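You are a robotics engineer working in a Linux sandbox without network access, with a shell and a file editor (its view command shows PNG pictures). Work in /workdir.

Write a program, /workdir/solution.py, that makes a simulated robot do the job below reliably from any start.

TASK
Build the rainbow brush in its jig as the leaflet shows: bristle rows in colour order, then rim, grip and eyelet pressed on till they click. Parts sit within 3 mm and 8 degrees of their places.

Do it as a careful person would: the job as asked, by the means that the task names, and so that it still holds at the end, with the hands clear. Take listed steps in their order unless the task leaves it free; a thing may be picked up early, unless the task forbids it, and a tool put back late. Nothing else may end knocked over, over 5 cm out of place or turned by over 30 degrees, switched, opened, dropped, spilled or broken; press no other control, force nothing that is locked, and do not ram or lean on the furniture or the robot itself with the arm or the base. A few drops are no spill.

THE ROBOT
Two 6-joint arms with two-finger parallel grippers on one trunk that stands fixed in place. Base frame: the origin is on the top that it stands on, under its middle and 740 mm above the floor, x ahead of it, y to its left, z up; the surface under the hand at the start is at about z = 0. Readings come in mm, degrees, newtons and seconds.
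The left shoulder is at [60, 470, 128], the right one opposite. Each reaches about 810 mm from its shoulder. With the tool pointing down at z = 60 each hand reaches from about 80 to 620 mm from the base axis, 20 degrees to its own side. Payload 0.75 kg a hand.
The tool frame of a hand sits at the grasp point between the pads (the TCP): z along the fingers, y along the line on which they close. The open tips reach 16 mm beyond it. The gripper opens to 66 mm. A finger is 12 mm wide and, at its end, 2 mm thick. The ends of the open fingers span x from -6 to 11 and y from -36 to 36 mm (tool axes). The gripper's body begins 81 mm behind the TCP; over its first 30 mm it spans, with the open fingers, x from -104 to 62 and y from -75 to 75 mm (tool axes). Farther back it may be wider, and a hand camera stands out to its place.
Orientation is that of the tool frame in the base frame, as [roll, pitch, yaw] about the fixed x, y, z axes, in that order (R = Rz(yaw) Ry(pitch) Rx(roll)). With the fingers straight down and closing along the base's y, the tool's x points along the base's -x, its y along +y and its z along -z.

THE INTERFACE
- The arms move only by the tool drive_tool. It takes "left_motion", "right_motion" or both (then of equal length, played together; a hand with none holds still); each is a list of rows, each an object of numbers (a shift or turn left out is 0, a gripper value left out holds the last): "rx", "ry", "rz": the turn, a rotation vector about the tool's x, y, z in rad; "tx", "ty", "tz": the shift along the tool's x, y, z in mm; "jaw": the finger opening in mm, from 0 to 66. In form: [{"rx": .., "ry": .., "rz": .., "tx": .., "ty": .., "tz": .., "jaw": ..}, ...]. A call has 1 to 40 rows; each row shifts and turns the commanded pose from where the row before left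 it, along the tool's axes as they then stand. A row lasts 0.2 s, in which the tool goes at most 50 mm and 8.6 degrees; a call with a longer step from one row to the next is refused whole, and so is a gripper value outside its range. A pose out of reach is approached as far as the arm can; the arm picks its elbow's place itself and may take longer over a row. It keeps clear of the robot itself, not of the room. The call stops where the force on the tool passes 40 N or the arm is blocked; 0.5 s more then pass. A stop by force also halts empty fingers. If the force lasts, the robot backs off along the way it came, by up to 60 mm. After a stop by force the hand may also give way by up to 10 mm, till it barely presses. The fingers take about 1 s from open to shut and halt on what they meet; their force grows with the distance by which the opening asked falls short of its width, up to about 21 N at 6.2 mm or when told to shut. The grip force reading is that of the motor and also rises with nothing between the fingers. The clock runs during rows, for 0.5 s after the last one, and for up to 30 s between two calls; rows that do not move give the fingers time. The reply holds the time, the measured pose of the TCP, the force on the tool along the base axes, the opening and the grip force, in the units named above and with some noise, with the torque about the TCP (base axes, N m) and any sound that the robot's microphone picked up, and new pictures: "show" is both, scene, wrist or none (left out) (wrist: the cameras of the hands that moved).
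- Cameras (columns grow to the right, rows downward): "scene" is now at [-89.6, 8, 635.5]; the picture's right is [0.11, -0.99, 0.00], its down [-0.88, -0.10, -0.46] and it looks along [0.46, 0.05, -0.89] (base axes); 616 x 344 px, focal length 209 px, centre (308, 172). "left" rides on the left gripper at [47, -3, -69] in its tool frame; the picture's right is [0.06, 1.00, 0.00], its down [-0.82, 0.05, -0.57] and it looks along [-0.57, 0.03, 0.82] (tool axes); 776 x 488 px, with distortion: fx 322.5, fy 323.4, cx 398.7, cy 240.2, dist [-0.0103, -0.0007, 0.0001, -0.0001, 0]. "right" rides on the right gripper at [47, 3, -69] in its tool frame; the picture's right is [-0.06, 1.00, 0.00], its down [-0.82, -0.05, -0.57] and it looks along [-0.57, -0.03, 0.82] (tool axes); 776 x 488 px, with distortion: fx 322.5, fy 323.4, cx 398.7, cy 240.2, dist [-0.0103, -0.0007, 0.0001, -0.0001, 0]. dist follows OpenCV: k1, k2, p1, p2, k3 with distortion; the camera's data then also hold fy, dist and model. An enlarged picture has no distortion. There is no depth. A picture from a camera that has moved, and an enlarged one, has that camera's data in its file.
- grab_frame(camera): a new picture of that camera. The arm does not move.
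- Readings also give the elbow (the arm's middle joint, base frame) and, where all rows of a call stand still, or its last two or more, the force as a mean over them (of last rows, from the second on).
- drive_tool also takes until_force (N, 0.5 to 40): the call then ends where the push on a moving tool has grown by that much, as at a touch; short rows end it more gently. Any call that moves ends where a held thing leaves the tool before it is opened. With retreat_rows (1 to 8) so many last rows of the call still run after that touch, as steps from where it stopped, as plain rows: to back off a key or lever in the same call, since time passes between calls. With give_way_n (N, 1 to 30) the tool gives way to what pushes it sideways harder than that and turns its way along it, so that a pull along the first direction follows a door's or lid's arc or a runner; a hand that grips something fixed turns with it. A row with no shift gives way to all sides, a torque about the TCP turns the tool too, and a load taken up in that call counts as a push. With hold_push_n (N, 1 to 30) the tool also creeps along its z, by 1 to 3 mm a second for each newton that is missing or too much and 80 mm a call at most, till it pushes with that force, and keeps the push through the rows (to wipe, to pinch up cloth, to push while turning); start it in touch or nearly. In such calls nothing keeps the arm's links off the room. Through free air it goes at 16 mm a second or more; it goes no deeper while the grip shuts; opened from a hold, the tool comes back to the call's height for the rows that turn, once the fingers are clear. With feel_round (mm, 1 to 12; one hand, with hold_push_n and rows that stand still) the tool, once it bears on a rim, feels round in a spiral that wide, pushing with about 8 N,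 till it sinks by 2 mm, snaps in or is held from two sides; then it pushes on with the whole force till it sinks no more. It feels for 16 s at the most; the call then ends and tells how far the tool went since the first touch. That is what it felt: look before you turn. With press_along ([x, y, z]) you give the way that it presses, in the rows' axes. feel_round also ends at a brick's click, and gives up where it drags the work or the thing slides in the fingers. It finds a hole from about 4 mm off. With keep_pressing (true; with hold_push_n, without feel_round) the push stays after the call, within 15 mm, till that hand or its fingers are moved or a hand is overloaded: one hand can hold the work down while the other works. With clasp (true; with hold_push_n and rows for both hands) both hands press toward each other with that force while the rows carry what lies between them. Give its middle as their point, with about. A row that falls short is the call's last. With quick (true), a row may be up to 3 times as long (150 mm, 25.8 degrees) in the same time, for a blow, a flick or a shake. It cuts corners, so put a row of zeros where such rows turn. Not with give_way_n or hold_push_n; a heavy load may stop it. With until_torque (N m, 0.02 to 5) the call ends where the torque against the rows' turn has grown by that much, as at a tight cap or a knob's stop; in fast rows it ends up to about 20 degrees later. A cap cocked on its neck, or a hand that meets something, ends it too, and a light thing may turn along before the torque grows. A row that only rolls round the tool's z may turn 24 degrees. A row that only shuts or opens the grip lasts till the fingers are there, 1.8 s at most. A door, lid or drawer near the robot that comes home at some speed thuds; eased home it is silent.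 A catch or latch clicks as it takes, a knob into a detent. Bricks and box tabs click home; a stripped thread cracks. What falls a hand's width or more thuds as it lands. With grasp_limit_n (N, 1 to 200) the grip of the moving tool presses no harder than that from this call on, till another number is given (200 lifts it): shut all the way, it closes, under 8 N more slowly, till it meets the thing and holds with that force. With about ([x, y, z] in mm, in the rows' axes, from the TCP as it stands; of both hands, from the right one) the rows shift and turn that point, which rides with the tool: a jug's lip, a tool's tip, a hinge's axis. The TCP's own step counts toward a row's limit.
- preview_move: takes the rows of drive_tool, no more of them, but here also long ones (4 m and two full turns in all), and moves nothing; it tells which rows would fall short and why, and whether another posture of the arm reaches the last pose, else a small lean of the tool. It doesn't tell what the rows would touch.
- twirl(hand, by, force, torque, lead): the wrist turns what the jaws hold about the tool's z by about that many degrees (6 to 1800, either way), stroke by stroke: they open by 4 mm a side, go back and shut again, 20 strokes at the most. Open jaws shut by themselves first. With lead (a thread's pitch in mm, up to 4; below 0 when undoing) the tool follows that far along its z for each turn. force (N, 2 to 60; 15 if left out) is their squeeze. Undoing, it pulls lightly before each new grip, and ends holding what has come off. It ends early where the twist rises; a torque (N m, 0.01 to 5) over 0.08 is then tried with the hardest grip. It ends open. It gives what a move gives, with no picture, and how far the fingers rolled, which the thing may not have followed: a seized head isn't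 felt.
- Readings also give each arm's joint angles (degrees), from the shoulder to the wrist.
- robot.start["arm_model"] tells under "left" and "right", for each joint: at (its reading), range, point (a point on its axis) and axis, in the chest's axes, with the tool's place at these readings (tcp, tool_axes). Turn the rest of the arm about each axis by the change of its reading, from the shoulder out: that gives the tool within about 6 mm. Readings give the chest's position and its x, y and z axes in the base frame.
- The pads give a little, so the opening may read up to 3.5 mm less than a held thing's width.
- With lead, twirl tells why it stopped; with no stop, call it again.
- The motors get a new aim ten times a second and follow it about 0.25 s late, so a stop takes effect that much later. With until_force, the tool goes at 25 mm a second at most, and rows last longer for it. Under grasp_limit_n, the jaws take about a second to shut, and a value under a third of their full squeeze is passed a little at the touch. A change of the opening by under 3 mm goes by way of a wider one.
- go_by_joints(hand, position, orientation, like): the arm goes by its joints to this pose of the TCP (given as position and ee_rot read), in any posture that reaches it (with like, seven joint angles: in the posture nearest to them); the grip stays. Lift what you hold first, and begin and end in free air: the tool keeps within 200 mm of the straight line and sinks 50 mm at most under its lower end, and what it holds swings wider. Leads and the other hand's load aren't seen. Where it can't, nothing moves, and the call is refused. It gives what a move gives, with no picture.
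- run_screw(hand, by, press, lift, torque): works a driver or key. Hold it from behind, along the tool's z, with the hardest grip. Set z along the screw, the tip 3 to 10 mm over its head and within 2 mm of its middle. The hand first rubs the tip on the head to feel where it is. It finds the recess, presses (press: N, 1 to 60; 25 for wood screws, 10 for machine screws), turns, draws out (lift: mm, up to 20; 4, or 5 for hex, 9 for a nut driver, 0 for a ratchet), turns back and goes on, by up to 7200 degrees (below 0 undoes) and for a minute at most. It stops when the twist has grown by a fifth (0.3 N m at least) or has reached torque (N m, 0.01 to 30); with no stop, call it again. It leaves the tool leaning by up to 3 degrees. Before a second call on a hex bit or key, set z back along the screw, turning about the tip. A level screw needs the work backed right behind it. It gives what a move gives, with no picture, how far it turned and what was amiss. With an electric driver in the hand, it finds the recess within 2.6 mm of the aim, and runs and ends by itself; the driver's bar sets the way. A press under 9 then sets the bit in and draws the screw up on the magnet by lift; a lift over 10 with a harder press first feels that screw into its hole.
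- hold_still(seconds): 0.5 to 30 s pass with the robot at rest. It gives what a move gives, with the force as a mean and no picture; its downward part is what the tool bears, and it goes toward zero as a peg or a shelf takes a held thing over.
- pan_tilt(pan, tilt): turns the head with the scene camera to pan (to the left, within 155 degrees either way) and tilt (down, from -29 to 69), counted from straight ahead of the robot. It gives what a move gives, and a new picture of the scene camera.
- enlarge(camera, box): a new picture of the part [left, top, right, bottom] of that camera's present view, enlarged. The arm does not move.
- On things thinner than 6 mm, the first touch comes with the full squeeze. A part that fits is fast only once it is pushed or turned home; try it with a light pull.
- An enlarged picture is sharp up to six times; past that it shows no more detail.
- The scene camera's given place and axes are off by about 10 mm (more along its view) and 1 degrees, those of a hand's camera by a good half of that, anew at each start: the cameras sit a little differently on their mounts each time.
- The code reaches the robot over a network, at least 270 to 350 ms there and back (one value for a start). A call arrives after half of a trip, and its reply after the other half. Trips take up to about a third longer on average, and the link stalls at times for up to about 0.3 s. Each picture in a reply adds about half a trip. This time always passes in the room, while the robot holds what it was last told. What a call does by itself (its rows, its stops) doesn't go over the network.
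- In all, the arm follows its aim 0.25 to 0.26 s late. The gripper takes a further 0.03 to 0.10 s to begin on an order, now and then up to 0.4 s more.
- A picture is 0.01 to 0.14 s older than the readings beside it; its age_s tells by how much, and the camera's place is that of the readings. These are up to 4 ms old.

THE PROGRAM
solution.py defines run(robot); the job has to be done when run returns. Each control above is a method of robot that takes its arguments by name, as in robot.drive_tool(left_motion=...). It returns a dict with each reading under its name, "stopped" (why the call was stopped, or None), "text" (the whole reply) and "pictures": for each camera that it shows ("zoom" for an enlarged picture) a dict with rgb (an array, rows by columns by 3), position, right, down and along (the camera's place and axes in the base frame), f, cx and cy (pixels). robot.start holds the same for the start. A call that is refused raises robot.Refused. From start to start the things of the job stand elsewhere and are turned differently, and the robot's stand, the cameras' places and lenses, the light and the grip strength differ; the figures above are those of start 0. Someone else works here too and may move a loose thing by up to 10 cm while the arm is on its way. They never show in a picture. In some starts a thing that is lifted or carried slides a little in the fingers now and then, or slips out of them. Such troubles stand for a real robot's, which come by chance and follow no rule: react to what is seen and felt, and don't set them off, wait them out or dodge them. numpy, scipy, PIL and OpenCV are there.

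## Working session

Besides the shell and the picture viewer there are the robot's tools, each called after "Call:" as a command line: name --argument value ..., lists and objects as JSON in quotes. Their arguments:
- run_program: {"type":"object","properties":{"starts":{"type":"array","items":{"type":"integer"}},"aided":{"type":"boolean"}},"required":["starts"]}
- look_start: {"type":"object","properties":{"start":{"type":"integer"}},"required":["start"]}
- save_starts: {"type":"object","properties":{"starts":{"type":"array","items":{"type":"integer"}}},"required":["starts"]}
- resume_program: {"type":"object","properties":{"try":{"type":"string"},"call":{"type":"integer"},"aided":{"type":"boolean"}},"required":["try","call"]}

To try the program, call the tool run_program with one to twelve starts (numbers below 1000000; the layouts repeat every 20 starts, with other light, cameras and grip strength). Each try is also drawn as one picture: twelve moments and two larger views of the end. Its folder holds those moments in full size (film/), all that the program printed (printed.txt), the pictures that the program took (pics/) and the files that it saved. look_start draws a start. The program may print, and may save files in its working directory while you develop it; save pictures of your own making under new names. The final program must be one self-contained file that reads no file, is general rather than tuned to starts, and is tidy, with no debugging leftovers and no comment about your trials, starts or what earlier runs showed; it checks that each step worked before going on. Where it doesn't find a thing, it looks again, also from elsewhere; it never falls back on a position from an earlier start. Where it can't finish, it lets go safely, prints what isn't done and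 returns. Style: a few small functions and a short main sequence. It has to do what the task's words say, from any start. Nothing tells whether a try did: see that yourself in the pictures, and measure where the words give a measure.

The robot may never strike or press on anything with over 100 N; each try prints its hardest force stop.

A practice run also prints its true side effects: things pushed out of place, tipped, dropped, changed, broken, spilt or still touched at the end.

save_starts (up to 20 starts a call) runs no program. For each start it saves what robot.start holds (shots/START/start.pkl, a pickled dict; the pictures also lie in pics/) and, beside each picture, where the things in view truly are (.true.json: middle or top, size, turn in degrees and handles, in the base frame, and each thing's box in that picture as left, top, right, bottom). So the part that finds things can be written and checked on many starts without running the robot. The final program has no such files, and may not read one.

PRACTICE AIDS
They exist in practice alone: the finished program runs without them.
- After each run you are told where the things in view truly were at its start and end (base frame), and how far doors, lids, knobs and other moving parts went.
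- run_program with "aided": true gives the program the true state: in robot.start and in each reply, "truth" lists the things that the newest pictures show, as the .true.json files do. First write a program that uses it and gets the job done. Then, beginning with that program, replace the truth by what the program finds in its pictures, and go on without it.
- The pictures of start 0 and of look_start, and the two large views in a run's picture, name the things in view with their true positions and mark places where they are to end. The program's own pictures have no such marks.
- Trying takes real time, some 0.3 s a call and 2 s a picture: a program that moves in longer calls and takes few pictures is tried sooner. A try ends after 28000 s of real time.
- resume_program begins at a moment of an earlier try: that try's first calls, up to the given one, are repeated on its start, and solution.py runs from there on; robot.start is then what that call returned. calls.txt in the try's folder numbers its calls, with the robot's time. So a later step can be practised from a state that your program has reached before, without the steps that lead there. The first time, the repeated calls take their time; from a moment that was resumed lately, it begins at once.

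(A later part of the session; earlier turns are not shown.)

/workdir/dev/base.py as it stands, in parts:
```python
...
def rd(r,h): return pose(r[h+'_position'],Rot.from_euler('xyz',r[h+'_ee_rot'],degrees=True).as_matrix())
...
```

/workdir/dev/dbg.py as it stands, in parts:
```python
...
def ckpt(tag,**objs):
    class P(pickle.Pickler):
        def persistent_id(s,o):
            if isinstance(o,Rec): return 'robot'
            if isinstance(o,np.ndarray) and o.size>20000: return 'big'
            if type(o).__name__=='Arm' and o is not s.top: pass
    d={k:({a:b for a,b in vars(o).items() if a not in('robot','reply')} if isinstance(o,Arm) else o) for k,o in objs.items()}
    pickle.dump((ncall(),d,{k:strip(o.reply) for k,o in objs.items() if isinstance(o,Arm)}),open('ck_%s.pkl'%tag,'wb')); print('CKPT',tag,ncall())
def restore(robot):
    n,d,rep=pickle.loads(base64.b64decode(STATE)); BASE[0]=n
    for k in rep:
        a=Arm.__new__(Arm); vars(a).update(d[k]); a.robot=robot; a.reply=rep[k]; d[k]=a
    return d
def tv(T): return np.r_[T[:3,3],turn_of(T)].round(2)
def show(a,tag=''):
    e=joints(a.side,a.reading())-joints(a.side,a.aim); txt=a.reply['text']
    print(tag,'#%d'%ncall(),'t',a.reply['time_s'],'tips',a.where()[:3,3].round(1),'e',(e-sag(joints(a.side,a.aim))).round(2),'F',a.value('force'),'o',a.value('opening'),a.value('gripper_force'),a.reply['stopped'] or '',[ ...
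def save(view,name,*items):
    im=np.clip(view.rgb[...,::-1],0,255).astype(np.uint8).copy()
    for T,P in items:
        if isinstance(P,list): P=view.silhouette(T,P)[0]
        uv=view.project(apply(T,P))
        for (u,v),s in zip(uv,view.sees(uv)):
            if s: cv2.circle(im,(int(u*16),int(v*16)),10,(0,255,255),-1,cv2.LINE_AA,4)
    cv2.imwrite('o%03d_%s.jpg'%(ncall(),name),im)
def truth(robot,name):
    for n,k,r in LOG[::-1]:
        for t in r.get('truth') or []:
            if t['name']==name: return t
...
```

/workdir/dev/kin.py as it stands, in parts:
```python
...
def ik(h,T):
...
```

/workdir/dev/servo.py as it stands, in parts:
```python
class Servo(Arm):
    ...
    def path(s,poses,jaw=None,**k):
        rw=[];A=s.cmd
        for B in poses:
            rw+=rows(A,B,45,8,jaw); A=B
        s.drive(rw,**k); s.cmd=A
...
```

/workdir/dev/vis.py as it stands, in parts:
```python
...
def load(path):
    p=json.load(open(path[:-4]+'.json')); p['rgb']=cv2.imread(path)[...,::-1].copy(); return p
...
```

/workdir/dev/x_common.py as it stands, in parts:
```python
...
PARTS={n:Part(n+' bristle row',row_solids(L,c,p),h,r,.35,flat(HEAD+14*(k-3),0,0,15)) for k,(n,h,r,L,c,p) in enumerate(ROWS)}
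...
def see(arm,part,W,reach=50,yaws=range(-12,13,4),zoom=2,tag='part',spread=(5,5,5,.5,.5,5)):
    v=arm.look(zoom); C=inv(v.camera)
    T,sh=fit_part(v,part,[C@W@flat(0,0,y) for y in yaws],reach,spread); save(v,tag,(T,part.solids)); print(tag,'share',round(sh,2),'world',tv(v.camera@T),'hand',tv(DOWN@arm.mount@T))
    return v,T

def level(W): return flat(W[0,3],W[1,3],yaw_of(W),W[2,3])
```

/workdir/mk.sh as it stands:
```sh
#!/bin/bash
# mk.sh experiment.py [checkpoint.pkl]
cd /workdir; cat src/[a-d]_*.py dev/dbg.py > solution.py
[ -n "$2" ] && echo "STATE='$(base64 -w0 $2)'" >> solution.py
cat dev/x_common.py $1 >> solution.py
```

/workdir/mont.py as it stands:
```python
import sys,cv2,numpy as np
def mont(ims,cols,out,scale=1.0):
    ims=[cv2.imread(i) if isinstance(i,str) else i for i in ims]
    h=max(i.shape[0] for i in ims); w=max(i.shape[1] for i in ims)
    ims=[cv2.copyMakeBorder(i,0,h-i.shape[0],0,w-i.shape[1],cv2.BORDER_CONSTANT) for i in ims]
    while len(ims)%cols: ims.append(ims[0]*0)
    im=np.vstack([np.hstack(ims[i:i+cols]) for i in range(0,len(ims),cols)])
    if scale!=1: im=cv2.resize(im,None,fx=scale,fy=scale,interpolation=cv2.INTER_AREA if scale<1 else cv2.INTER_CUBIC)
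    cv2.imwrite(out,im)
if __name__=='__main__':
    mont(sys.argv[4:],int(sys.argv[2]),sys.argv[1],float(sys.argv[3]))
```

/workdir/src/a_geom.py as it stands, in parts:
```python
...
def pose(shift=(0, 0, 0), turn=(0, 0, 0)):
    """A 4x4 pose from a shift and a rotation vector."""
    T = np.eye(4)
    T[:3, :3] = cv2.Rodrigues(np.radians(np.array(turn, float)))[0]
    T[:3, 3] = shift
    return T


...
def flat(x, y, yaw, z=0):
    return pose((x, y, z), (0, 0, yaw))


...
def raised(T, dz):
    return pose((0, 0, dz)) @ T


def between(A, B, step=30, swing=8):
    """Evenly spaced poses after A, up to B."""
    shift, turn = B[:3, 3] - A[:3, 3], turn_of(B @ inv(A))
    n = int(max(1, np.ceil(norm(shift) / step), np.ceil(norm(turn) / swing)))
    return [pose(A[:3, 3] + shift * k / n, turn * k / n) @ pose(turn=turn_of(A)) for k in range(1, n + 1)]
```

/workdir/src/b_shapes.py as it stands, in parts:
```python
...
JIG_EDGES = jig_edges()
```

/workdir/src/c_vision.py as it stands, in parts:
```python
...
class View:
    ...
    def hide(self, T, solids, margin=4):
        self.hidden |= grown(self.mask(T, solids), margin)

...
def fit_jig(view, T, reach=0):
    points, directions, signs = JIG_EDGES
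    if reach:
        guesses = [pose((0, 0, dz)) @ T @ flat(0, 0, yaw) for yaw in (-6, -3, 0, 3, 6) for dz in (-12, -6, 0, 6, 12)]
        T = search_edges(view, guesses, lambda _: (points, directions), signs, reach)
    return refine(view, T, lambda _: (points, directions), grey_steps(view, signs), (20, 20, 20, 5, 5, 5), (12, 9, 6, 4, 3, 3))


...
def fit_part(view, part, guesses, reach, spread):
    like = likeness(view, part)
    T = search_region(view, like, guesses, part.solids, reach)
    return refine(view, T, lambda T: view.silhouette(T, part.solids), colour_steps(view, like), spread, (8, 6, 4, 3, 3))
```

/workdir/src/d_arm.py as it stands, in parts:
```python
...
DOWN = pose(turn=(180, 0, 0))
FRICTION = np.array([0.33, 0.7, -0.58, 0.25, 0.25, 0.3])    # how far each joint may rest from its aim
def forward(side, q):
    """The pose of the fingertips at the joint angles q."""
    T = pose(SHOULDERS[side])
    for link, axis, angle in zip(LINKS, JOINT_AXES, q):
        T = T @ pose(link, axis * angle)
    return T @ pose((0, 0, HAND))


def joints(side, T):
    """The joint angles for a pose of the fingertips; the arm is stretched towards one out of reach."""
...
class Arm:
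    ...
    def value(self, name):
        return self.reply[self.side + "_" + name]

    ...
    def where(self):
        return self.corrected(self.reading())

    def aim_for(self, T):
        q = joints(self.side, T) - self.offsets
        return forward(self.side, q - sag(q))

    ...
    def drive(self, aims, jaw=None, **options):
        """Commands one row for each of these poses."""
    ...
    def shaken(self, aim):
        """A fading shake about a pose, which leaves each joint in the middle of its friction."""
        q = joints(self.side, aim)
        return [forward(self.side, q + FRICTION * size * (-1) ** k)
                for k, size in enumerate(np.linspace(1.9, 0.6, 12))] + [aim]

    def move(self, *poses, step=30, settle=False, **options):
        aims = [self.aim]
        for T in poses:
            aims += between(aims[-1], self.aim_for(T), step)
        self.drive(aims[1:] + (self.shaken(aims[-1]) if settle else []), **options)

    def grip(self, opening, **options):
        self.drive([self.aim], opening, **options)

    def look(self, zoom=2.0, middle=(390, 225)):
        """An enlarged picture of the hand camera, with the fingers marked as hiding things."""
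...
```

Call:
resume_program --try "010_start0" --call 15 --aided true

```text
start 0: the program ran to its end; ended at 56 s after 17 calls; force stops 0; side effects: rb red is still touched; picture: runs/011_start0/film.png
truly, at the start (base frame, mm): red bristle row middle [241.0, 36.0, 14.0], turned 180.0 degrees; orange bristle row middle [238.0, -242.0, 14.0], turned 178.0 degrees; yellow bristle row middle [276.0, 296.0, 14.0], turned 49.0 degrees; green bristle row middle [453.0, -212.0, 14.0], turned -57.0 degrees; teal bristle row middle [271.0, -27.0, 14.0], turned 146.0 degrees; blue bristle row middle [484.0, -405.0, 14.0], turned 165.0 degrees; purple bristle row middle [336.0, 206.0, 14.0], turned -51.0 degrees; brush rim middle [134.0, -335.0, 5.0], turned 134.0 degrees; handle grip middle [493.0, 150.0, 6.0], turned -155.0 degrees; hanging eyelet middle [341.0, -295.0, 7.0], turned 63.0 degrees; brush body middle [370.0, -86.0, 16.0], turned -90.0 degrees; leaflet middle [616.0, -133.0, 133.0], turned -96.0 degrees; eyelet stand middle [335.0, -400.0, 5.0], turned -90.0 degrees
truly, at the end (base frame, mm): red bristle row middle [241.0, 33.0, 44.0], turned 179.0 degrees; orange bristle row middle [238.0, -242.0, 14.0], turned 178.0 degrees; yellow bristle row middle [276.0, 296.0, 14.0], turned 49.0 degrees; green bristle row middle [453.0, -212.0, 14.0], turned -57.0 degrees; teal bristle row middle [271.0, -27.0, 14.0], turned 146.0 degrees; blue bristle row middle [484.0, -405.0, 14.0], turned 165.0 degrees; purple bristle row middle [336.0, 206.0, 14.0], turned -51.0 degrees; brush rim middle [134.0, -335.0, 5.0], turned 134.0 degrees; handle grip middle [493.0, 150.0, 6.0], turned -155.0 degrees; brush body middle [370.0,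 -86.0, 16.0], turned -90.0 degrees; leaflet middle [616.0, -133.0, 133.0], turned -96.0 degrees; eyelet stand middle [335.0, -400.0, 5.0], turned -90.0 degrees
part share 0.89 world [252.76  30.8    1.56   0.55  -0.24 179.09] hand [ -1.76   1.05 -26.01   0.15  -0.45   0.82]
 #17 t 36.3 tips [252.5  30.2  26.5] e [ 0.08 -0.52  0.39 -0.19 -0.1   0.19] F [-2.5, -3.9, -0.9] o 50.1 0.0  ["right joints allow a turn about the tool's z of: [100.0, -250.0]"]
part share 0.89 world [252.61  31.08   1.78   0.54  -0.23 179.09] hand [ -0.33  -0.05 -25.08   0.    -0.62   0.02]
shut #19 t 38.5 tips [251.6  30.6  28. ] e [ 0.11 -0.46 -0.01 -0.02  0.39  0.2 ] F [-2.4, -6.9, 0.2] o 17.1 21.2  ["right joints allow a turn about the tool's z of: [100.0, -250.0]"]
part share 0.83 world [252.92  29.96   1.5    0.69   0.9  179.21] hand [ -1.21   1.01 -26.45   0.66  -0.48   0.18]
 #22 t 44.2 tips [253.   31.5  17. ] e [ 0.07 -0.11 -0.09 -0.18 -0.03  0.13] F [-0.5, -0.3, -0.5] o 50.1 0.0  ["right joints allow a turn about the tool's z of: [100.0, -250.0]"]
part share 0.89 world [252.86  29.88   1.58   0.53  -0.24 179.  ] hand [ -0.52   1.4  -15.63  -0.12  -0.44  -0.07]
shut #24 t 46.4 tips [253.   30.7  17. ] e [ 0.05 -0.2   0.08 -0.21 -0.02  0.11] F [0.5, 1.2, -0.4] o 17.1 21.0  ["right joints allow a turn about the tool's z of: [100.0, -250.0]"]
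part share 0.69 world [252.99  30.44   1.99   0.34  -0.61 178.3 ] hand [ -0.11   0.64 -15.49  -0.38  -0.5   -0.81]
 #27 t 52.1 tips [252.6  30.5   7.7] e [ 0.09 -0.18  0.1  -0.22  0.04  0.09] F [0.3, 0.4, 0.0] o 50.1 0.1  ["right joints allow a turn about the tool's z of: [100.0, -250.0]"]
part share 0.9 world [253.27  31.04   1.25   0.61  -0.28 178.91] hand [-0.44 -0.2  -6.81 -0.24 -0.61 -0.23]
shut #29 t 54.0 tips [252.3  30.6   7.9] e [ 0.09 -0.17  0.05 -0.12  0.11  0.07] F [-0.6, -1.5, 0.3] o 27.9 21.0  ["right joints allow a turn about the tool's z of: [100.0, -250.0]"]
part share 0.91 world [254.25  30.52   1.49   0.9   -1.68 178.62] hand [-1.79  0.49 -6.77 -1.1  -0.7  -0.54]
up #31 t 55.8 tips [251.7  27.8  36.9] e [ 0.05  0.67  0.68 -0.15 -0.31  0.15] F [-0.3, 0.2, -2.2] o 27.9 20.6  ["right joints allow a turn about the tool's z of: [100.0, -250.0]"]
part share 0.87 world [253.3   27.23  30.46   1.51   0.42 178.32] hand [-1.9   0.62 -6.99 -0.81 -0.74 -0.76]
{'name': 'red bristle row', 'centre': [241.0, 33.0, 44.0], 'size': [9.0, 29.0, 28.0], 'yaw': 179.0, 'tilt': 0, 'foot_top_z': [30.0, 58.0]}
CKPT held 32
```

```bash
cd /workdir; cat >> dev/x_common.py <<'E'
def both(arm,p,H,J,tag='both',zoom=2,reach=16):
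    v=arm.look(zoom); C=inv(v.camera)
    T,sh=fit_part(v,p,[inv(arm.mount)@H],reach,(3,3,3,3,3,3)); save(v,tag+'p',(T,p.solids)); v.hide(T,p.solids)
    K,sj=fit_jig(v,C@J); save(v,tag+'j',(K,JIG_EDGES[0]))
    E=inv(K@p.home)@T; print(tag,'shares %.2f %.2f'%(sh,sj),'part-home',tv(E),'hand',tv(DOWN@arm.mount@T))
    return arm.mount@T,v.camera@K,E
E
cat > dev/e7.py <<'E'
def main(robot):
    d=restore(robot); R,L,W=d['R'],d['L'],d['W']; p=PARTS['red']
    v,T=see(R,p,W); W=level(v.camera@T)
    R.move(W@flat(0,0,0,13)@DOWN,settle=True); show(R); see(R,p,W)
    R.grip(0); show(R,'shut'); v,T=see(R,p,W,spread=(3,3,3,3,3,3)); H=R.mount@T
    J=R.jig
    R.move(W@flat(0,0,0,65)@DOWN,raised(J@p.home,35)@inv(H),raised(J@p.home,18)@inv(H),settle=True); show(R)
    H,J,E=both(R,p,H,J); bias=np.eye(4)
    for dz in (13,11.5,11.5):
        G=raised(J@p.home,dz)@inv(H); R.move(G@bias,settle=True); show(R); bias=inv(R.where())@G@bias
        H,J,E=both(R,p,H,J)
    ckpt('hover',R=R,L=L,H=H,J=J)
    R.drive([R.aim]*10,hold_push_n=15,feel_round=6); show(R,'feel')
    H,J,E=both(R,p,H,J)
    print(truth(robot,p.name))
E
./mk.sh dev/e7.py runs/010_start0/ck_over.pkl
cat > last.sh <<'E'
#!/bin/bash
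cd /workdir; d=$(ls -d runs/* | tail -1); echo $d
E
chmod +x last.sh; sed -i "s/('left_','right_','time_s','chest','head')/('left_','right_','time_s','chest','head','right joints','left joints')/" dev/dbg.py; ./mk.sh dev/e7.py runs/010_start0/ck_over.pkl
```

```text
(no output)
```

Call:
resume_program --try "010_start0" --call 15 --aided true

```text
start 0: the program ran to its end; ended at 77 s after 15 calls; force stops 0; side effects: rb red is still touched; picture: runs/012_start0/film.png
truly, at the start (base frame, mm): red bristle row middle [241.0, 36.0, 14.0], turned 180.0 degrees; orange bristle row middle [238.0, -242.0, 14.0], turned 178.0 degrees; yellow bristle row middle [276.0, 296.0, 14.0], turned 49.0 degrees; green bristle row middle [453.0, -212.0, 14.0], turned -57.0 degrees; teal bristle row middle [271.0, -27.0, 14.0], turned 146.0 degrees; blue bristle row middle [484.0, -405.0, 14.0], turned 165.0 degrees; purple bristle row middle [336.0, 206.0, 14.0], turned -51.0 degrees; brush rim middle [134.0, -335.0, 5.0], turned 134.0 degrees; handle grip middle [493.0, 150.0, 6.0], turned -155.0 degrees; hanging eyelet middle [341.0, -295.0, 7.0], turned 63.0 degrees; brush body middle [370.0, -86.0, 16.0], turned -90.0 degrees; leaflet middle [616.0, -133.0, 133.0], turned -96.0 degrees; eyelet stand middle [335.0, -400.0, 5.0], turned -90.0 degrees
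truly, at the end (base frame, mm): red bristle row middle [370.0, -97.0, 37.0], turned -89.0 degrees; orange bristle row middle [238.0, -242.0, 14.0], turned 178.0 degrees; yellow bristle row middle [276.0, 296.0, 14.0], turned 49.0 degrees; green bristle row middle [453.0, -212.0, 14.0], turned -57.0 degrees; teal bristle row middle [271.0, -27.0, 14.0], turned 146.0 degrees; blue bristle row middle [484.0, -405.0, 14.0], turned 165.0 degrees; purple bristle row middle [336.0, 206.0, 14.0], turned -51.0 degrees; brush rim middle [134.0, -335.0, 5.0], turned 134.0 degrees; handle grip middle [493.0, 150.0, 6.0], turned -155.0 degrees; brush body middle [370.0, -86.0, 16.0], turned -90.0 degrees; leaflet middle [616.0, -133.0, 133.0], turned -96.0 degrees; eyelet stand middle [335.0, -400.0, 5.0], turned -90.0 degrees
part share 0.89 world [252.62  30.82   1.67   0.57  -0.25 179.12] hand [ -1.74   1.05 -25.99   0.15  -0.45   0.83]
 #17 t 36.3 tips [252.1  31.2  15.6] e [ 0.09 -0.19  0.17 -0.08 -0.18 -0.16] F [0.7, 0.0, -0.3] o 50.1 0.2  []
part share 0.89 world [252.8   30.77   1.59   0.64  -0.24 179.14] hand [ -0.78   0.65 -14.28  -0.01  -0.58  -0.24]
shut #19 t 38.5 tips [252.3  29.9  15.8] e [ 0.06 -0.21  0.17 -0.16  0.14 -0.18] F [-0.9, -4.9, -1.1] o 17.1 21.3  []
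part share 0.92 world [253.64  29.91   1.5    0.78  -1.62 179.18] hand [ -1.7    0.3  -14.56  -1.18  -0.63  -0.19]
 #21 t 45.5 tips [ 377.7 -107.    49. ] e [ 0.13 -0.18  0.02 -0.02  0.09  0.07] F [0.0, -0.3, -0.5] o 17.1 20.4  []
both shares 0.78 0.89 part-home [ 1.87  0.2  19.23  0.21  0.8  -0.43] hand [ -1.96   0.46 -14.78  -0.54  -0.21  -0.63]
 #23 t 49.7 tips [ 377.2 -106.2   44.1] e [ 0.02 -0.3   0.28  0.11 -0.04 -0.2 ] F [-0.1, -0.7, -0.1] o 17.1 21.2  []
both shares 0.84 0.84 part-home [ 1.02 -0.24 14.6   0.18  0.4  -0.13] hand [ -1.88   0.56 -14.51  -0.28   0.09  -0.91]
 #25 t 53.9 tips [ 379.2 -105.3   39.8] e [ 0.13  0.04 -0.01 -0.34  0.01  0.07] F [1.8, 1.8, -1.2] o 17.1 21.4  []
both shares 0.85 0.85 part-home [ 0.36  0.76 11.03 -0.03  0.07 -0.12] hand [ -1.41   0.55 -13.81  -0.21   0.28  -0.95]
 #27 t 58.1 tips [ 378.6 -104.9   40. ] e [ 0.07  0.11 -0.03 -0.25 -0.12  0.13] F [1.6, 1.3, -0.5] o 17.1 20.8  []
both shares 0.83 0.86 part-home [ 0.52  0.92 11.45  0.22  0.21 -0.1 ] hand [ -1.35   0.55 -13.66  -0.16   0.44  -0.94]
CKPT hover 28
feel #29 t 76.5 tips [ 377.7 -102.7   36.1] e [ 0.3  -0.62  2.05 -0.23 -3.21  0.7 ] F [-0.4, -3.4, 8.0] o 17.1 20.7  ['the right tool went since the first touch: [-3.1, -0.7, -2.8]']
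both shares 0.60 0.84 part-home [ 1.23  0.24  7.37  1.82 -0.33  0.51] hand [  2.44   0.55 -13.65   0.5   -1.49   0.24]
{'name': 'red bristle row', 'centre': [370.0, -97.0, 37.0], 'size': [9.0, 29.0, 28.0], 'yaw': -89.0, 'tilt': 16, 'foot_top_z': [22.0, 52.0]}
```

```bash
cd /workdir; ls runs/012_start0/*.jpg; python3 mont.py v/a.png 2 .8 runs/012_start0/o028_bothp.jpg runs/012_start0/o028_bothj.jpg runs/012_start0/o030_bothp.jpg runs/012_start0/o022_bothp.jpg
```

```text
runs/012_start0/o016_part.jpg
runs/012_start0/o018_part.jpg
runs/012_start0/o020_part.jpg
runs/012_start0/o022_bothj.jpg
runs/012_start0/o022_bothp.jpg
runs/012_start0/o024_bothj.jpg
runs/012_start0/o024_bothp.jpg
runs/012_start0/o026_bothj.jpg
runs/012_start0/o026_bothp.jpg
runs/012_start0/o028_bothj.jpg
runs/012_start0/o028_bothp.jpg
runs/012_start0/o030_bothj.jpg
runs/012_start0/o030_bothp.jpg
```

View /workdir/v/a.png

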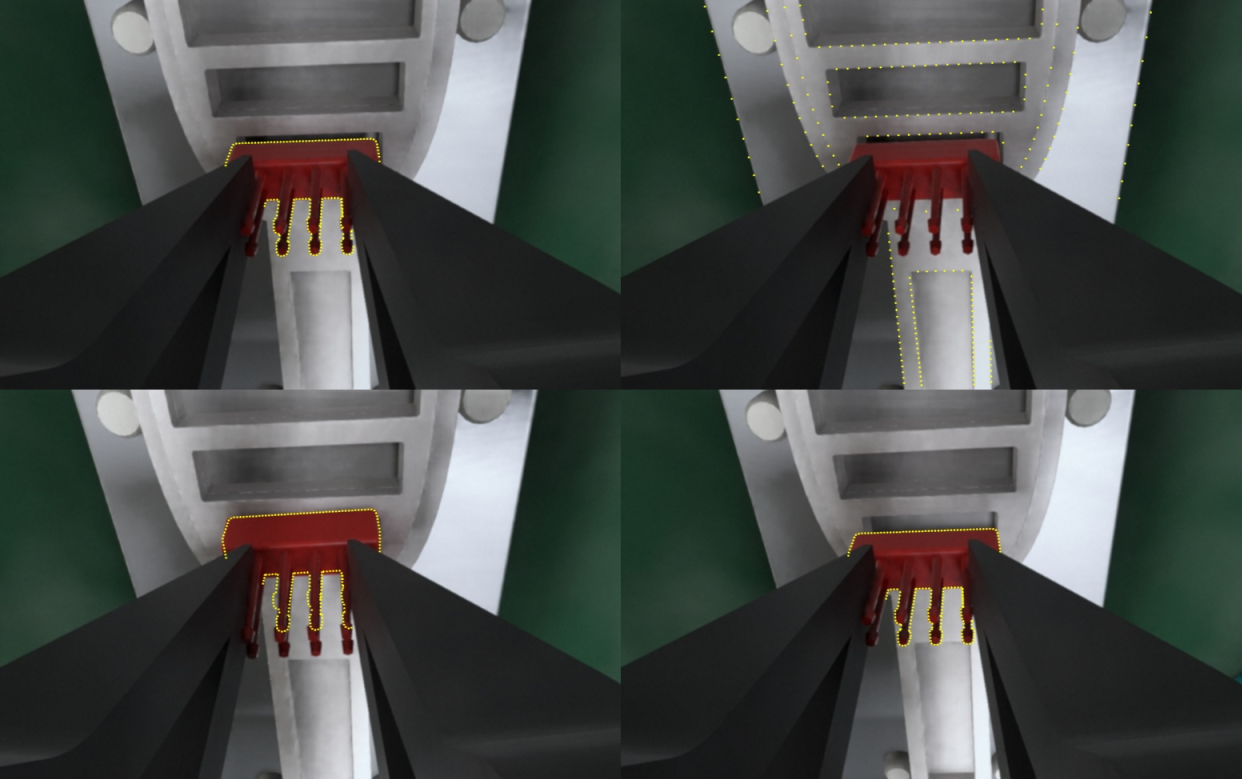

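```bash
cd /workdir; cat > dev/e8.py <<'E'
def main(robot):
    d=restore(robot); R,L,H,J=d['R'],d['L'],d['H'],d['J']; p=PARTS['red']
    G=raised(J@p.home,10.5)@inv(H); aim=raised(R.aim_for(G),-6)
    def land(aim,deeper=0):
        R.drive([pose((5,-4,16))@aim,pose((5,-4,16))@aim]+between(pose((5,-4,16))@aim,raised(aim,4),4)+between(raised(aim,4),raised(aim,-deeper),2))
        return inv(J@p.home)@R.where()@H
    R.drive([raised(R.aim,8)]); aim=raised(aim,3)
    for i in range(7):
        E=land(aim); print('land',tv(E))
        if i<4: aim=G@inv(R.where())@aim if i else raised(G,1.5)@inv(R.where())@aim
    H,J,E=both(R,p,H,J)
    for dx,dy in ((0,0),(.6,0),(-.6,0),(0,.6),(0,-.6),(1.2,0),(-1.2,0),(0,1.2),(0,-1.2)):
        a=pose(J[:3,:3]@(dx,dy,0))@aim
        E=land(a); R.drive(between(a,raised(a,-5),1.5)); E2=inv(J@p.home)@R.where()@H
        print(dx,dy,'hover',tv(E)[:3],'down',tv(E2)[:3],R.value('force'),R.reply['text'].split('\n')[-1][-60:])
        both(R,p,H,J); print(truth(robot,p.name)['tilt'])
        R.drive(between(R.aim,raised(a,16),5))
E
./mk.sh dev/e8.py runs/012_start0/ck_hover.pkl
```

```text
(no output)
```

Call:
resume_program --try "012_start0" --call 28 --aided true

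```text
start 0: the program ran to its end; ended at 136 s after 45 calls; force stops 0; side effects: rb red is still touched; picture: runs/013_start0/film.png
truly, at the start (base frame, mm): red bristle row middle [241.0, 36.0, 14.0], turned 180.0 degrees; orange bristle row middle [238.0, -242.0, 14.0], turned 178.0 degrees; yellow bristle row middle [276.0, 296.0, 14.0], turned 49.0 degrees; green bristle row middle [453.0, -212.0, 14.0], turned -57.0 degrees; teal bristle row middle [271.0, -27.0, 14.0], turned 146.0 degrees; blue bristle row middle [484.0, -405.0, 14.0], turned 165.0 degrees; purple bristle row middle [336.0, 206.0, 14.0], turned -51.0 degrees; brush rim middle [134.0, -335.0, 5.0], turned 134.0 degrees; handle grip middle [493.0, 150.0, 6.0], turned -155.0 degrees; hanging eyelet middle [341.0, -295.0, 7.0], turned 63.0 degrees; brush body middle [370.0, -86.0, 16.0], turned -90.0 degrees; leaflet middle [616.0, -133.0, 133.0], turned -96.0 degrees; eyelet stand middle [335.0, -400.0, 5.0], turned -90.0 degrees
truly, at the end (base frame, mm): red bristle row middle [368.0, -99.0, 38.0], turned -90.0 degrees; orange bristle row middle [238.0, -242.0, 14.0], turned 178.0 degrees; yellow bristle row middle [276.0, 296.0, 14.0], turned 49.0 degrees; green bristle row middle [453.0, -212.0, 14.0], turned -57.0 degrees; teal bristle row middle [271.0, -27.0, 14.0], turned 146.0 degrees; blue bristle row middle [484.0, -405.0, 14.0], turned 165.0 degrees; purple bristle row middle [336.0, 206.0, 14.0], turned -51.0 degrees; brush rim middle [134.0, -335.0, 5.0], turned 134.0 degrees; handle grip middle [493.0, 150.0, 6.0], turned -155.0 degrees; brush body middle [369.0, -87.0, 20.0], turned -90.0 degrees; leaflet middle [616.0, -133.0, 133.0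], turned -96.0 degrees; eyelet stand middle [335.0, -400.0, 5.0], turned -90.0 degrees
land [-0.65  3.11 11.48  0.59  0.52 -0.13]
land [-0.04  1.27 15.43 -0.03  0.13  0.32]
land [-0.01  0.28 11.85  0.07  0.15 -0.15]
land [-0.02 -0.32 11.25  0.07  0.16 -0.14]
land [-0.09  0.14 10.88  0.15 -0.15 -0.15]
land [ 0.24 -0.04  8.97  0.04 -0.24 -0.14]
land [ 0.24 -0.44  8.78  0.04 -0.24 -0.14]
both shares 0.77 0.83 part-home [-1.46  0.98  3.93  2.89  0.71 -1.13] hand [ -3.48   1.07 -14.87   0.7    3.16  -1.65]
0 0 hover [-2.61  0.34  3.93] down [-2.92  0.75  0.04] [-0.7, -0.3, 2.5] head pan, tilt: [6.5, 62.4]
both shares 0.40 0.79 part-home [-2.94  1.1   1.01  2.9   1.01 -1.16] hand [ -4.95   1.22 -14.22   0.76   3.48  -1.68]
1
0.6 0 hover [-1.85 -0.39  1.58] down [-2.61  0.19 -0.18] [0.2, 0.5, 3.9] head pan, tilt: [6.5, 62.4]
both shares 0.43 0.79 part-home [-3.34  1.21  0.11  2.71  1.74 -0.85] hand [ -5.41   1.32 -14.85   1.04   4.41  -1.24]
1
-0.6 0 hover [-3.3  0.3  3.4] down [-4.38  1.25  0.22] [1.8, -0.3, 2.3] head pan, tilt: [6.5, 62.4]
both shares 0.50 0.38 part-home [-5.04  1.34  0.18  4.58  2.7  -0.66] hand [ -5.13   1.33 -14.54   1.23   5.22  -1.52]
1
0 0.6 hover [-3.01  1.05  2.21] down [-3.31  1.19  0.43] [-0.3, -0.3, 2.0] head pan, tilt: [6.5, 62.4]
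both shares 0.66 0.77 part-home [-2.59  1.03  1.94  2.    3.47 -0.9 ] hand [ -4.58   1.34 -14.32   1.37   5.63  -1.88]
1
0 -0.6 hover [-2.65  0.22  1.58] down [-2.28  0.2  -0.2 ] [0.5, 0.5, 5.1] head pan, tilt: [6.5, 62.4]
both shares 0.36 0.79 part-home [-3.23  1.1   0.28  2.37  1.01 -0.75] hand [ -5.32   1.31 -14.64   0.92   3.77  -1.22]
1
1.2 0 hover [-1.27 -0.46 -0.11] down [-1.88 -0.01 -0.3 ] [1.3, 0.1, 5.0] head pan, tilt: [6.5, 62.4]
both shares 0.38 0.78 part-home [-3.3   1.04  0.13  2.28  1.2  -0.68] hand [ -5.4    1.33 -14.77   0.99   4.    -1.18]
1
-1.2 0 hover [-3.6  0.6  3.6] down [-4.27  1.29  0.61] [0.5, 0.8, 1.9] head pan, tilt: [6.5, 62.4]
both shares 0.66 0.40 part-home [-4.87  1.34  0.2   5.49  2.85 -0.69] hand [ -4.92   1.39 -14.66   1.5    5.87  -1.31]
1
0 1.2 hover [-2.65  1.17  1.92] down [-3.    1.48  0.34] [0.7, -0.5, 3.1] head pan, tilt: [6.5, 62.4]
both shares 0.77 0.84 part-home [-1.81  0.93  3.77  1.45  2.63 -0.7 ] hand [ -3.62   1.14 -15.08   0.93   3.17  -1.6 ]
1
0 -1.2 hover [-1.77  0.16  0.1 ] down [-2.41  0.68 -1.98] [1.5, 1.5, 1.9] head pan, tilt: [6.5, 62.4]
both shares 0.69 0.83 part-home [-2.54  0.6   2.57  1.6   4.58 -0.82] hand [ -4.38   1.33 -14.41   1.39   5.2   -1.72]
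1
```

```bash
cd /workdir; python3 - <<'E'
import pickle
L=pickle.load(open('runs/013_start0/log.pkl','rb'))
for i,(n,k,r) in enumerate(L[:22]):
    t={x['name']:(x['centre'],x['tilt']) for x in r.get('truth') or []}
    print(i,n,r.get('right_position'),r.get('right_force'),[l for l in r['text'].split('\n') if 'click' in l or 'sound' in l],t.get('red bristle row'),t.get('brush body'))
print(L[9][2].keys())
E
```

```text
0 start [369.9, -99.4, 55.4] [1.3, 2.2, -0.6] [] ([371.0, -98.0, 39.0], 1) ([370.0, -86.0, 16.0], 0)
1 drive_tool [368.1, -101.5, 56.3] [-0.4, -0.7, -2.6] [] ([369.0, -100.0, 40.0], 1) ([370.0, -86.0, 16.0], 0)
2 drive_tool [372.2, -99.3, 55.5] [2.6, 2.6, 1.1] [] ([373.0, -98.0, 39.0], 1) ([370.0, -86.0, 16.0], 0)
3 drive_tool [370.6, -99.6, 59.5] [1.8, 0.1, 1.9] [] ([372.0, -98.0, 43.0], 1) ([370.0, -86.0, 16.0], 0)
4 drive_tool [369.6, -99.7, 55.9] [1.3, -0.6, 1.7] [] ([370.0, -98.0, 40.0], 1) ([370.0, -86.0, 16.0], 0)
5 drive_tool [369.0, -99.7, 55.3] [1.0, 0.2, 1.2] [] ([370.0, -98.0, 39.0], 1) ([370.0, -86.0, 16.0], 0)
6 drive_tool [369.4, -99.5, 54.9] [0.3, 0.4, 1.8] [] ([370.0, -98.0, 39.0], 1) ([370.0, -86.0, 16.0], 0)
7 drive_tool [369.3, -99.8, 53.0] [1.4, 0.6, 1.8] [] ([370.0, -98.0, 37.0], 1) ([370.0, -86.0, 16.0], 0)
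8 drive_tool [368.9, -99.8, 52.8] [1.1, 1.1, 1.2] [] ([370.0, -98.0, 37.0], 1) ([369.0, -86.0, 20.0], 2)
9 enlarge None None [] ([370.0, -98.0, 37.0], 1) ([369.0, -86.0, 20.0], 2)
10 drive_tool [368.5, -99.4, 53.1] [1.0, 1.3, 1.6] [] ([370.0, -98.0, 37.0], 1) ([369.0, -86.0, 20.0], 2)
11 drive_tool [368.8, -99.1, 49.2] [-0.7, -0.3, 2.5] [] ([369.0, -97.0, 33.0], 1) ([369.0, -86.0, 20.0], 2)
12 enlarge None None [] ([369.0, -97.0, 33.0], 1) ([369.0, -86.0, 20.0], 2)
13 drive_tool [366.3, -100.6, 55.4] [0.7, 1.8, -3.7] [] ([367.0, -99.0, 39.0], 2) ([368.0, -87.0, 25.0], 7)
14 drive_tool [367.9, -100.0, 50.8] [2.0, 1.6, 1.0] [] ([369.0, -98.0, 34.0], 1) ([368.0, -86.0, 20.0], 2)
15 drive_tool [368.3, -99.4, 49.0] [0.2, 0.5, 3.9] [] ([369.0, -98.0, 33.0], 1) ([369.0, -86.0, 20.0], 2)
16 enlarge None None [] ([369.0, -98.0, 33.0], 1) ([369.0, -86.0, 20.0], 2)
17 drive_tool [366.4, -100.8, 55.0] [3.0, 2.1, -4.3] [] ([367.0, -99.0, 38.0], 2) ([368.0, -87.0, 25.0], 6)
18 drive_tool [368.5, -98.7, 52.6] [0.9, 0.5, 1.8] [] ([370.0, -97.0, 36.0], 1) ([369.0, -85.0, 20.0], 2)
19 drive_tool [369.3, -97.7, 49.4] [1.8, -0.3, 2.3] [] ([370.0, -96.0, 33.0], 1) ([370.0, -84.0, 20.0], 2)
20 enlarge None None [] ([370.0, -96.0, 33.0], 1) ([370.0, -84.0, 20.0], 2)
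21 drive_tool [367.0, -100.3, 54.3] [0.7, 2.5, -4.7] [] ([368.0, -99.0, 38.0], 2) ([368.0, -87.0, 21.0], 4)
dict_keys(['stopped', 'text', '1.99 times; it has an f, cx and cy of its own', 'truth', 'pictures'])
```

```bash
cd /workdir; cat >> dev/x_common.py <<'E'
def buzz(arm,aims,size=1.3):
    return [forward(arm.side,joints(arm.side,a)+FRICTION*s*(-1)**k) for k,(a,s) in enumerate(zip(aims,np.broadcast_to(size,len(aims))))]
def jig_only(arm,p,H,J):
    v=arm.look(2); T=inv(arm.mount)@H; v.hide(T,p.solids); K,sj=fit_jig(v,inv(v.camera)@J); return v.camera@K,inv(K@p.home)@T
def tr(robot,p):
    a,b=truth(robot,p.name),truth(robot,'brush body'); return a['centre'],a['tilt'],b['centre'],b['tilt']
def heard(arm): return [l for l in arm.reply['text'].split('\n') if not l.startswith(('left_','right_','time_s','chest','head','right joints','left joints'))]
E
cat > dev/e9.py <<'E'
def main(robot):
    d=restore(robot); R,L,H,J=d['R'],d['L'],d['H'],d['J']; p=PARTS['red']
    G=raised(J@p.home,11.5)@inv(H); aim=R.aim.copy()
    for dx,dy in ((0,0),(.7,0),(-.7,0),(0,.7),(0,-.7),(1.3,0),(-1.3,0),(0,1.3),(0,-1.3),(1,1),(-1,-1)):
        for i in range(4):
            Gd=pose(J[:3,:3]@(dx,dy,0))@G; e=Gd[:3,3]-R.where()[:3,3]
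            if norm(e[:2])<.3 and abs(e[2])<.8: break
            aim=pose(e*(.8 if i else 1))@aim; R.drive(R.shaken(aim))
        J,E=jig_only(R,p,H,J); G=raised(J@p.home,11.5)@inv(H)
        R.drive(buzz(R,[raised(aim,-z) for z in np.linspace(0,5,14)])+[raised(aim,-5)]); E2=inv(J@p.home)@R.where()@H
        print(dx,dy,i,'hover',tv(E),'down',tv(E2)[:3],R.value('force'),heard(R),tr(robot,p))
        R.drive(buzz(R,[raised(aim,-z) for z in np.linspace(5,0,14)])+R.shaken(aim))
E
./mk.sh dev/e9.py runs/012_start0/ck_hover.pkl
```

```text
(no output)
```

Call:
resume_program --try "012_start0" --call 28 --aided true

```text
start 0: the program ran to its end; ended at 323 s after 76 calls; force stops 0; side effects: rb red is still touched; picture: runs/014_start0/film.png
truly, at the start (base frame, mm): red bristle row middle [241.0, 36.0, 14.0], turned 180.0 degrees; orange bristle row middle [238.0, -242.0, 14.0], turned 178.0 degrees; yellow bristle row middle [276.0, 296.0, 14.0], turned 49.0 degrees; green bristle row middle [453.0, -212.0, 14.0], turned -57.0 degrees; teal bristle row middle [271.0, -27.0, 14.0], turned 146.0 degrees; blue bristle row middle [484.0, -405.0, 14.0], turned 165.0 degrees; purple bristle row middle [336.0, 206.0, 14.0], turned -51.0 degrees; brush rim middle [134.0, -335.0, 5.0], turned 134.0 degrees; handle grip middle [493.0, 150.0, 6.0], turned -155.0 degrees; hanging eyelet middle [341.0, -295.0, 7.0], turned 63.0 degrees; brush body middle [370.0, -86.0, 16.0], turned -90.0 degrees; leaflet middle [616.0, -133.0, 133.0], turned -96.0 degrees; eyelet stand middle [335.0, -400.0, 5.0], turned -90.0 degrees
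truly, at the end (base frame, mm): red bristle row middle [369.0, -99.0, 40.0], turned -90.0 degrees; orange bristle row middle [238.0, -242.0, 14.0], turned 178.0 degrees; yellow bristle row middle [276.0, 296.0, 14.0], turned 49.0 degrees; green bristle row middle [453.0, -212.0, 14.0], turned -57.0 degrees; teal bristle row middle [271.0, -27.0, 14.0], turned 146.0 degrees; blue bristle row middle [484.0, -405.0, 14.0], turned 165.0 degrees; purple bristle row middle [336.0, 206.0, 14.0], turned -51.0 degrees; brush rim middle [134.0, -335.0, 5.0], turned 134.0 degrees; handle grip middle [493.0, 150.0, 6.0], turned -155.0 degrees; brush body middle [370.0, -86.0, 16.0], turned -90.0 degrees; leaflet middle [616.0, -133.0, 133.0], turned -96.0 degrees; eyelet stand middle [335.0, -400.0, 5.0], turned -90.0 degrees
0 0 3 hover [ 0.39  0.88 13.16  0.02  0.24 -0.13] down [-2.44  1.37 10.88] [1.9, 2.3, 0.6] [] ([371.0, -96.0, 39.0], 0, [370.0, -86.0, 16.0], 0)
0.7 0 3 hover [ 1.43 -1.03 10.91  0.21  0.3  -0.3 ] down [-0.13  0.99 10.58] [2.2, 1.0, 0.1] [] ([371.0, -98.0, 39.0], 1, [370.0, -86.0, 16.0], 0)
-0.7 0 3 hover [ 0.18  0.94 11.81  0.11  0.21 -0.05] down [-1.54  2.11 10.03] [-0.9, -0.4, 2.2] [] ([372.0, -96.0, 38.0], 1, [370.0, -86.0, 16.0], 0)
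0 0.7 3 hover [ 1.53  0.06 10.41  0.22  0.06 -0.18] down [-0.03  1.72  9.53] [2.0, 2.1, 0.2] [] ([372.0, -98.0, 37.0], 1, [371.0, -86.0, 16.0], 0)
0 -0.7 3 hover [ 0.35 -2.17 13.    0.22  0.27 -0.45] down [-0.69 -0.58 10.41] [0.7, 0.3, -0.3] [] ([369.0, -98.0, 38.0], 1, [370.0, -87.0, 16.0], 0)
1.3 0 3 hover [ 2.4  -0.4  11.56  0.36  0.45 -0.51] down [ 0.38  0.65 11.3 ] [-0.1, 0.8, 1.0] [] ([371.0, -99.0, 39.0], 1, [370.0, -87.0, 16.0], 0)
-1.3 0 3 hover [-1.3  -0.03 10.67  0.57  0.42 -0.43] down [-2.82  1.   10.28] [0.3, 0.5, 2.7] [] ([371.0, -96.0, 38.0], 1, [370.0, -86.0, 16.0], 0)
0 1.3 3 hover [-0.4   3.   10.68  0.87  0.38 -0.55] down [-2.39  2.71  9.92] [3.1, 3.9, 3.9] [] ([373.0, -96.0, 38.0], 2, [370.0, -87.0, 16.0], 0)
0 -1.3 3 hover [ 1.12 -0.7  11.63  0.65  0.32 -0.35] down [ 0.41 -0.29  9.94] [-0.3, -0.3, 0.0] [] ([370.0, -99.0, 38.0], 1, [370.0, -86.0, 16.0], 0)
1 1 3 hover [ 1.48  2.18 11.81  0.67  0.21 -0.21] down [0.42 2.11 9.84] [1.2, 3.0, 0.0] [] ([372.0, -99.0, 38.0], 2, [370.0, -86.0, 16.0], 0)
-1 -1 3 hover [-0.49  0.1  11.86  0.85  0.18 -0.12] down [ 0.31 -0.33  8.74] [-1.2, -2.5, -0.7] [] ([370.0, -99.0, 37.0], 2, [370.0, -87.0, 16.0], 0)
```

```bash
cd /workdir; head -30 runs/007_start0/printed.txt | cut -c1-200; cat > dev/an6.py <<'E'
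import sys,pickle; sys.path.insert(0,'dev')
from kin import *; from base import pose,rd
np.set_printoptions(suppress=True,linewidth=200,precision=2)
import base64
L=pickle.load(open(sys.argv[1]+'/log.pkl','rb')); n,d,rep=pickle.load(open(sys.argv[2],'rb')); C=d['R']['aim']@pose([0,0,-16],np.eye(3)); h='right'
for n,k,r in L[1:int(sys.argv[3])]:
    if n=='drive_tool':
        for w in k[h+'_motion']: C=C@pose([round(w.get(a,0),1) for a in('tx','ty','tz')],Rot.from_rotvec([w.get(a,0) for a in('rx','ry','rz')]).as_matrix())
        M=rd(r,h); print(len(k[h+'_motion']),r['time_s'],C[:3,3],M[:3,3]-C[:3,3],ik(h,M)-ik(h,C),r[h+'_force'])
E
python3 dev/an6.py runs/014_start0 runs/012_start0/ck_hover.pkl 30
```

```text
joint 0 1 [-0.09 -0.15 -0.24 -0.3  -0.39 -0.41 -0.45 -0.48 -0.47 -0.35 -0.42 -0.43 -0.32 -0.38 -0.35 -0.4 ]
joint 0 -1 [0.12 0.19 0.21 0.17 0.22 0.24 0.18 0.25 0.16 0.23 0.28 0.33 0.34 0.34 0.24 0.23]
joint 1 1 [0.52 0.43 0.4  0.32 0.3  0.27 0.2  0.4  0.35 0.25 0.22 0.17 0.27 0.2  0.12 0.11]
joint 1 -1 [1.15 1.22 1.27 1.34 1.34 1.4  1.46 1.49 1.52 1.56 1.6  1.69 1.7  1.81 1.64 1.72]
joint 2 1 [0.5  0.47 0.38 0.53 0.56 0.56 0.53 0.67 0.68 0.64 0.65 0.63 0.69 0.63 0.58 0.52]
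joint 2 -1 [1.33 1.33 1.27 1.25 1.3  1.2  1.27 1.26 1.26 1.12 0.99 1.09 1.1  1.12 1.1  1.14]
joint 4 1 [-0.04 -0.11 -0.19 -0.27  0.   -0.07 -0.14 -0.29 -0.37 -0.52 -0.65 -0.73  0.12  0.1   0.06  0.02]
joint 4 -1 [ 0.21 -0.32 -0.27 -0.21 -0.13 -0.06  0.01  0.09 -0.1  -0.03  0.05  0.14  0.21  0.32 -0.17 -0.02]
rep 2 [-0.8 -2.1 -3.5 -0.4  0.3 -0.1] [-0.08  0.19  0.41 -0.06 -0.11  0.04]
rep 2 [-0.8 -2.  -4.1 -0.4  0.4 -0.1] [-0.11  0.29  0.38  0.02 -0.1  -0.01]
rep 2 [-1.8 -1.1 -5.1 -0.4  0.4 -0.1] [ 0.06  0.36  0.47  0.02 -0.26  0.16]
rep 2 [-3.2 -0.5 -5.3 -0.4  0.4 -0.1] [ 0.24  0.28  0.64  0.02 -0.35  0.34]
rep 2 [-3.5 -0.5 -5.9 -0.4  0.4 -0.1] [ 0.27  0.29  0.75  0.02 -0.47  0.36]
rep 2 [-3.2  0.8 -6.5 -0.4  0.4 -0.1] [ 0.36  0.53  0.47  0.02 -0.44  0.45]
rep 5 [-3.4  0.6 -6.1 -0.4  0.4 -0.1] [ 0.36  0.46  0.52  0.02 -0.41  0.45]
rep 5 [-4.1  1.2 -6.6 -0.4  0.4 -0. ] [ 0.47  0.49  0.57  0.02 -0.49  0.47]
rep 5 [-4.4  0.9 -6.4 -0.4  0.4 -0.1] [ 0.48  0.4   0.68  0.03 -0.51  0.57]
rep 5 [-3.7  1.7 -6.7 -0.4  0.4 -0. ] [ 0.48  0.61  0.39  0.02 -0.44  0.47]
rep 5 [-4.6  1.8 -7.3 -0.4  0.4 -0. ] [ 0.57  0.56  0.6   0.03 -0.59  0.56]
rep 5 [-4.3  2.  -7.2 -0.4  0.4 -0.1] [ 0.56  0.61  0.49  0.03 -0.54  0.65]
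rep 12 [-4.2  1.6 -7.3 -0.4  0.4 -0.1] [ 0.52  0.58  0.57  0.03 -0.58  0.61]
rep 12 [-5.1  1.1 -7.5 -0.4  0.4 -0. ] [ 0.56  0.42  0.87  0.03 -0.72  0.55]
rep 12 [-4.6  1.4 -6.5 -0.3  0.4 -0.1] [ 0.51  0.4   0.69  0.1  -0.6   0.57]
rep 12 [-4.7  1.2 -6.8 -0.4  0.4 -0.1] [ 0.53  0.43  0.71  0.03 -0.57  0.62]
rep 12 [-4.5  1.1 -7.3 -0.3  0.4 -0.1] [ 0.47  0.43  0.8   0.1  -0.74  0.54]
rep 12 [-4.1  0.9 -7.1 -0.4  0.4 -0.1] [ 0.45  0.48  0.68  0.02 -0.6   0.54]
VIEWS 179
green bristle row 209
orange bristle row 226
hanging eyelet 243
13 62.0 [371.73 -96.77  69.53] [ -2.53  -2.43 -14.43] [ 0.08  1.42  0.48 -0.1  -0.19  0.19] [3.6, 4.0, -1.1]
13 65.5 [371.88 -97.23  69.95] [ -2.38  -3.57 -14.75] [ 0.03  1.4   0.57 -0.22 -0.1   0.08] [2.6, 2.5, -1.0]
13 68.9 [371.94 -96.47  70.21] [ -3.34  -3.53 -13.41] [ 0.08  1.23  0.59 -0.14  0.11  0.21] [1.2, 1.5, -0.1]
13 72.3 [372.64 -96.22  69.25] [ -2.74  -2.78 -12.15] [ 0.14  1.11  0.54 -0.27 -0.06  0.21] [-1.5, -1.4, -1.0]
15 76.7 [372.59 -96.3   64.23] [-2.19 -1.3  -9.13] [ 0.09  0.85  0.39  0.01 -0.19  0.17] [1.9, 2.3, 0.6]
27 82.9 [372.61 -96.29  69.23] [ -3.01  -3.61 -13.13] [ 0.09  1.12  0.73 -0.25 -0.11  0.05] [0.8, 1.8, -0.4]
13 86.6 [372.26 -96.67  68.85] [ -2.96  -3.03 -12.95] [ 0.16  1.16  0.62 -0.33 -0.1   0.16] [1.2, 2.7, 0.4]
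13 90.0 [372.09 -97.28  68.66] [ -3.39  -2.32 -13.06] [ 0.16  1.34  0.35 -0.08  0.17  0.07] [0.0, 0.6, -0.6]
13 93.4 [372.63 -97.87  68.87] [ -2.53  -3.13 -13.97] [ 0.08  1.31  0.58 -0.25 -0.16  0.25] [2.9, 2.8, -1.1]
13 96.8 [371.87 -97.35  69.54] [ -3.77  -3.15 -14.64] [ 0.12  1.27  0.79 -0.07 -0.21  0.32] [1.3, 2.9, -0.8]
15 101.2 [371.92 -97.34  64.53] [-1.72 -2.46 -9.73] [ 0.12  0.92  0.39 -0.41 -0.05  0.36] [2.2, 1.0, 0.1]
27 107.5 [371.92 -97.34  69.54] [ -4.02  -4.46 -14.64] [ 0.09  1.26  0.81 -0.18  0.09  0.13] [-1.7, -1.9, -1.9]
13 110.9 [373.69 -94.54  70.37] [ -3.69  -3.36 -11.27] [ 0.11  0.92  0.69 -0.1   0.11  0.13] [-0.4, -0.7, -0.3]
13 114.3 [373.28 -95.42  67.76] [ -2.88  -2.88 -12.36] [ 0.15  1.01  0.76 -0.3  -0.31  0.23] [-1.3, -0.5, 0.0]
13 117.8 [372.61 -96.1   67.97] [ -3.51  -2.7  -13.77] [ 0.16  1.13  0.84 -0.12 -0.4   0.17] [1.8, 1.4, -0.1]
13 121.2 [372.99 -96.41  69.28] [ -3.19  -2.69 -13.68] [ 0.18  1.27  0.58 -0.25 -0.11  0.14] [0.8, 1.3, -0.7]
15 125.6 [373.04 -96.41  64.27] [-1.84 -1.99 -9.97] [ 0.15  0.93  0.41 -0.35 -0.16  0.26] [-0.9, -0.4, 2.2]
27 131.8 [372.96 -96.39  69.27] [ -2.66  -3.61 -13.57] [ 0.15  1.17  0.73 -0.48 -0.2   0.29] [1.9, 2.2, 0.2]
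13 135.2 [372.78 -96.1   69.32] [ -2.28  -3.4  -12.82] [ 0.11  1.14  0.63 -0.42 -0.15  0.33] [2.7, 1.9, -0.5]
13 138.7 [372.35 -96.26  68.75] [ -2.75  -3.34 -12.95] [ 0.12  1.14  0.65 -0.33 -0.11  0.22] [0.5, -0.6, -0.7]
13 142.1 [372.73 -96.33  68.77] [ -2.23  -2.17 -13.67] [ 0.18  1.24  0.63 -0.38 -0.47  0.29] [2.0, 1.7, -0.1]
13 145.6 [372.33 -97.34  69.27] [ -3.53  -3.36 -14.87] [ 0.17  1.36  0.68 -0.29 -0.08  0.25] [0.2, 0.7, -0.4]
15 149.9 [372.38 -97.34  64.36] [ -1.88  -2.76 -10.76] [ 0.14  0.98  0.48 -0.47 -0.13  0.29] [2.0, 2.1, 0.2]
27 156.1 [372.38 -97.43  69.27] [ -3.78  -3.57 -14.67] [ 0.15  1.23  0.85 -0.22 -0.21  0.11] [0.5, 1.2, -0.7]
13 159.6 [372.18 -96.37  70.34] [ -2.28  -2.73 -13.24] [ 0.13  1.21  0.6  -0.36 -0.27  0.33] [2.0, 1.3, -0.5]
```

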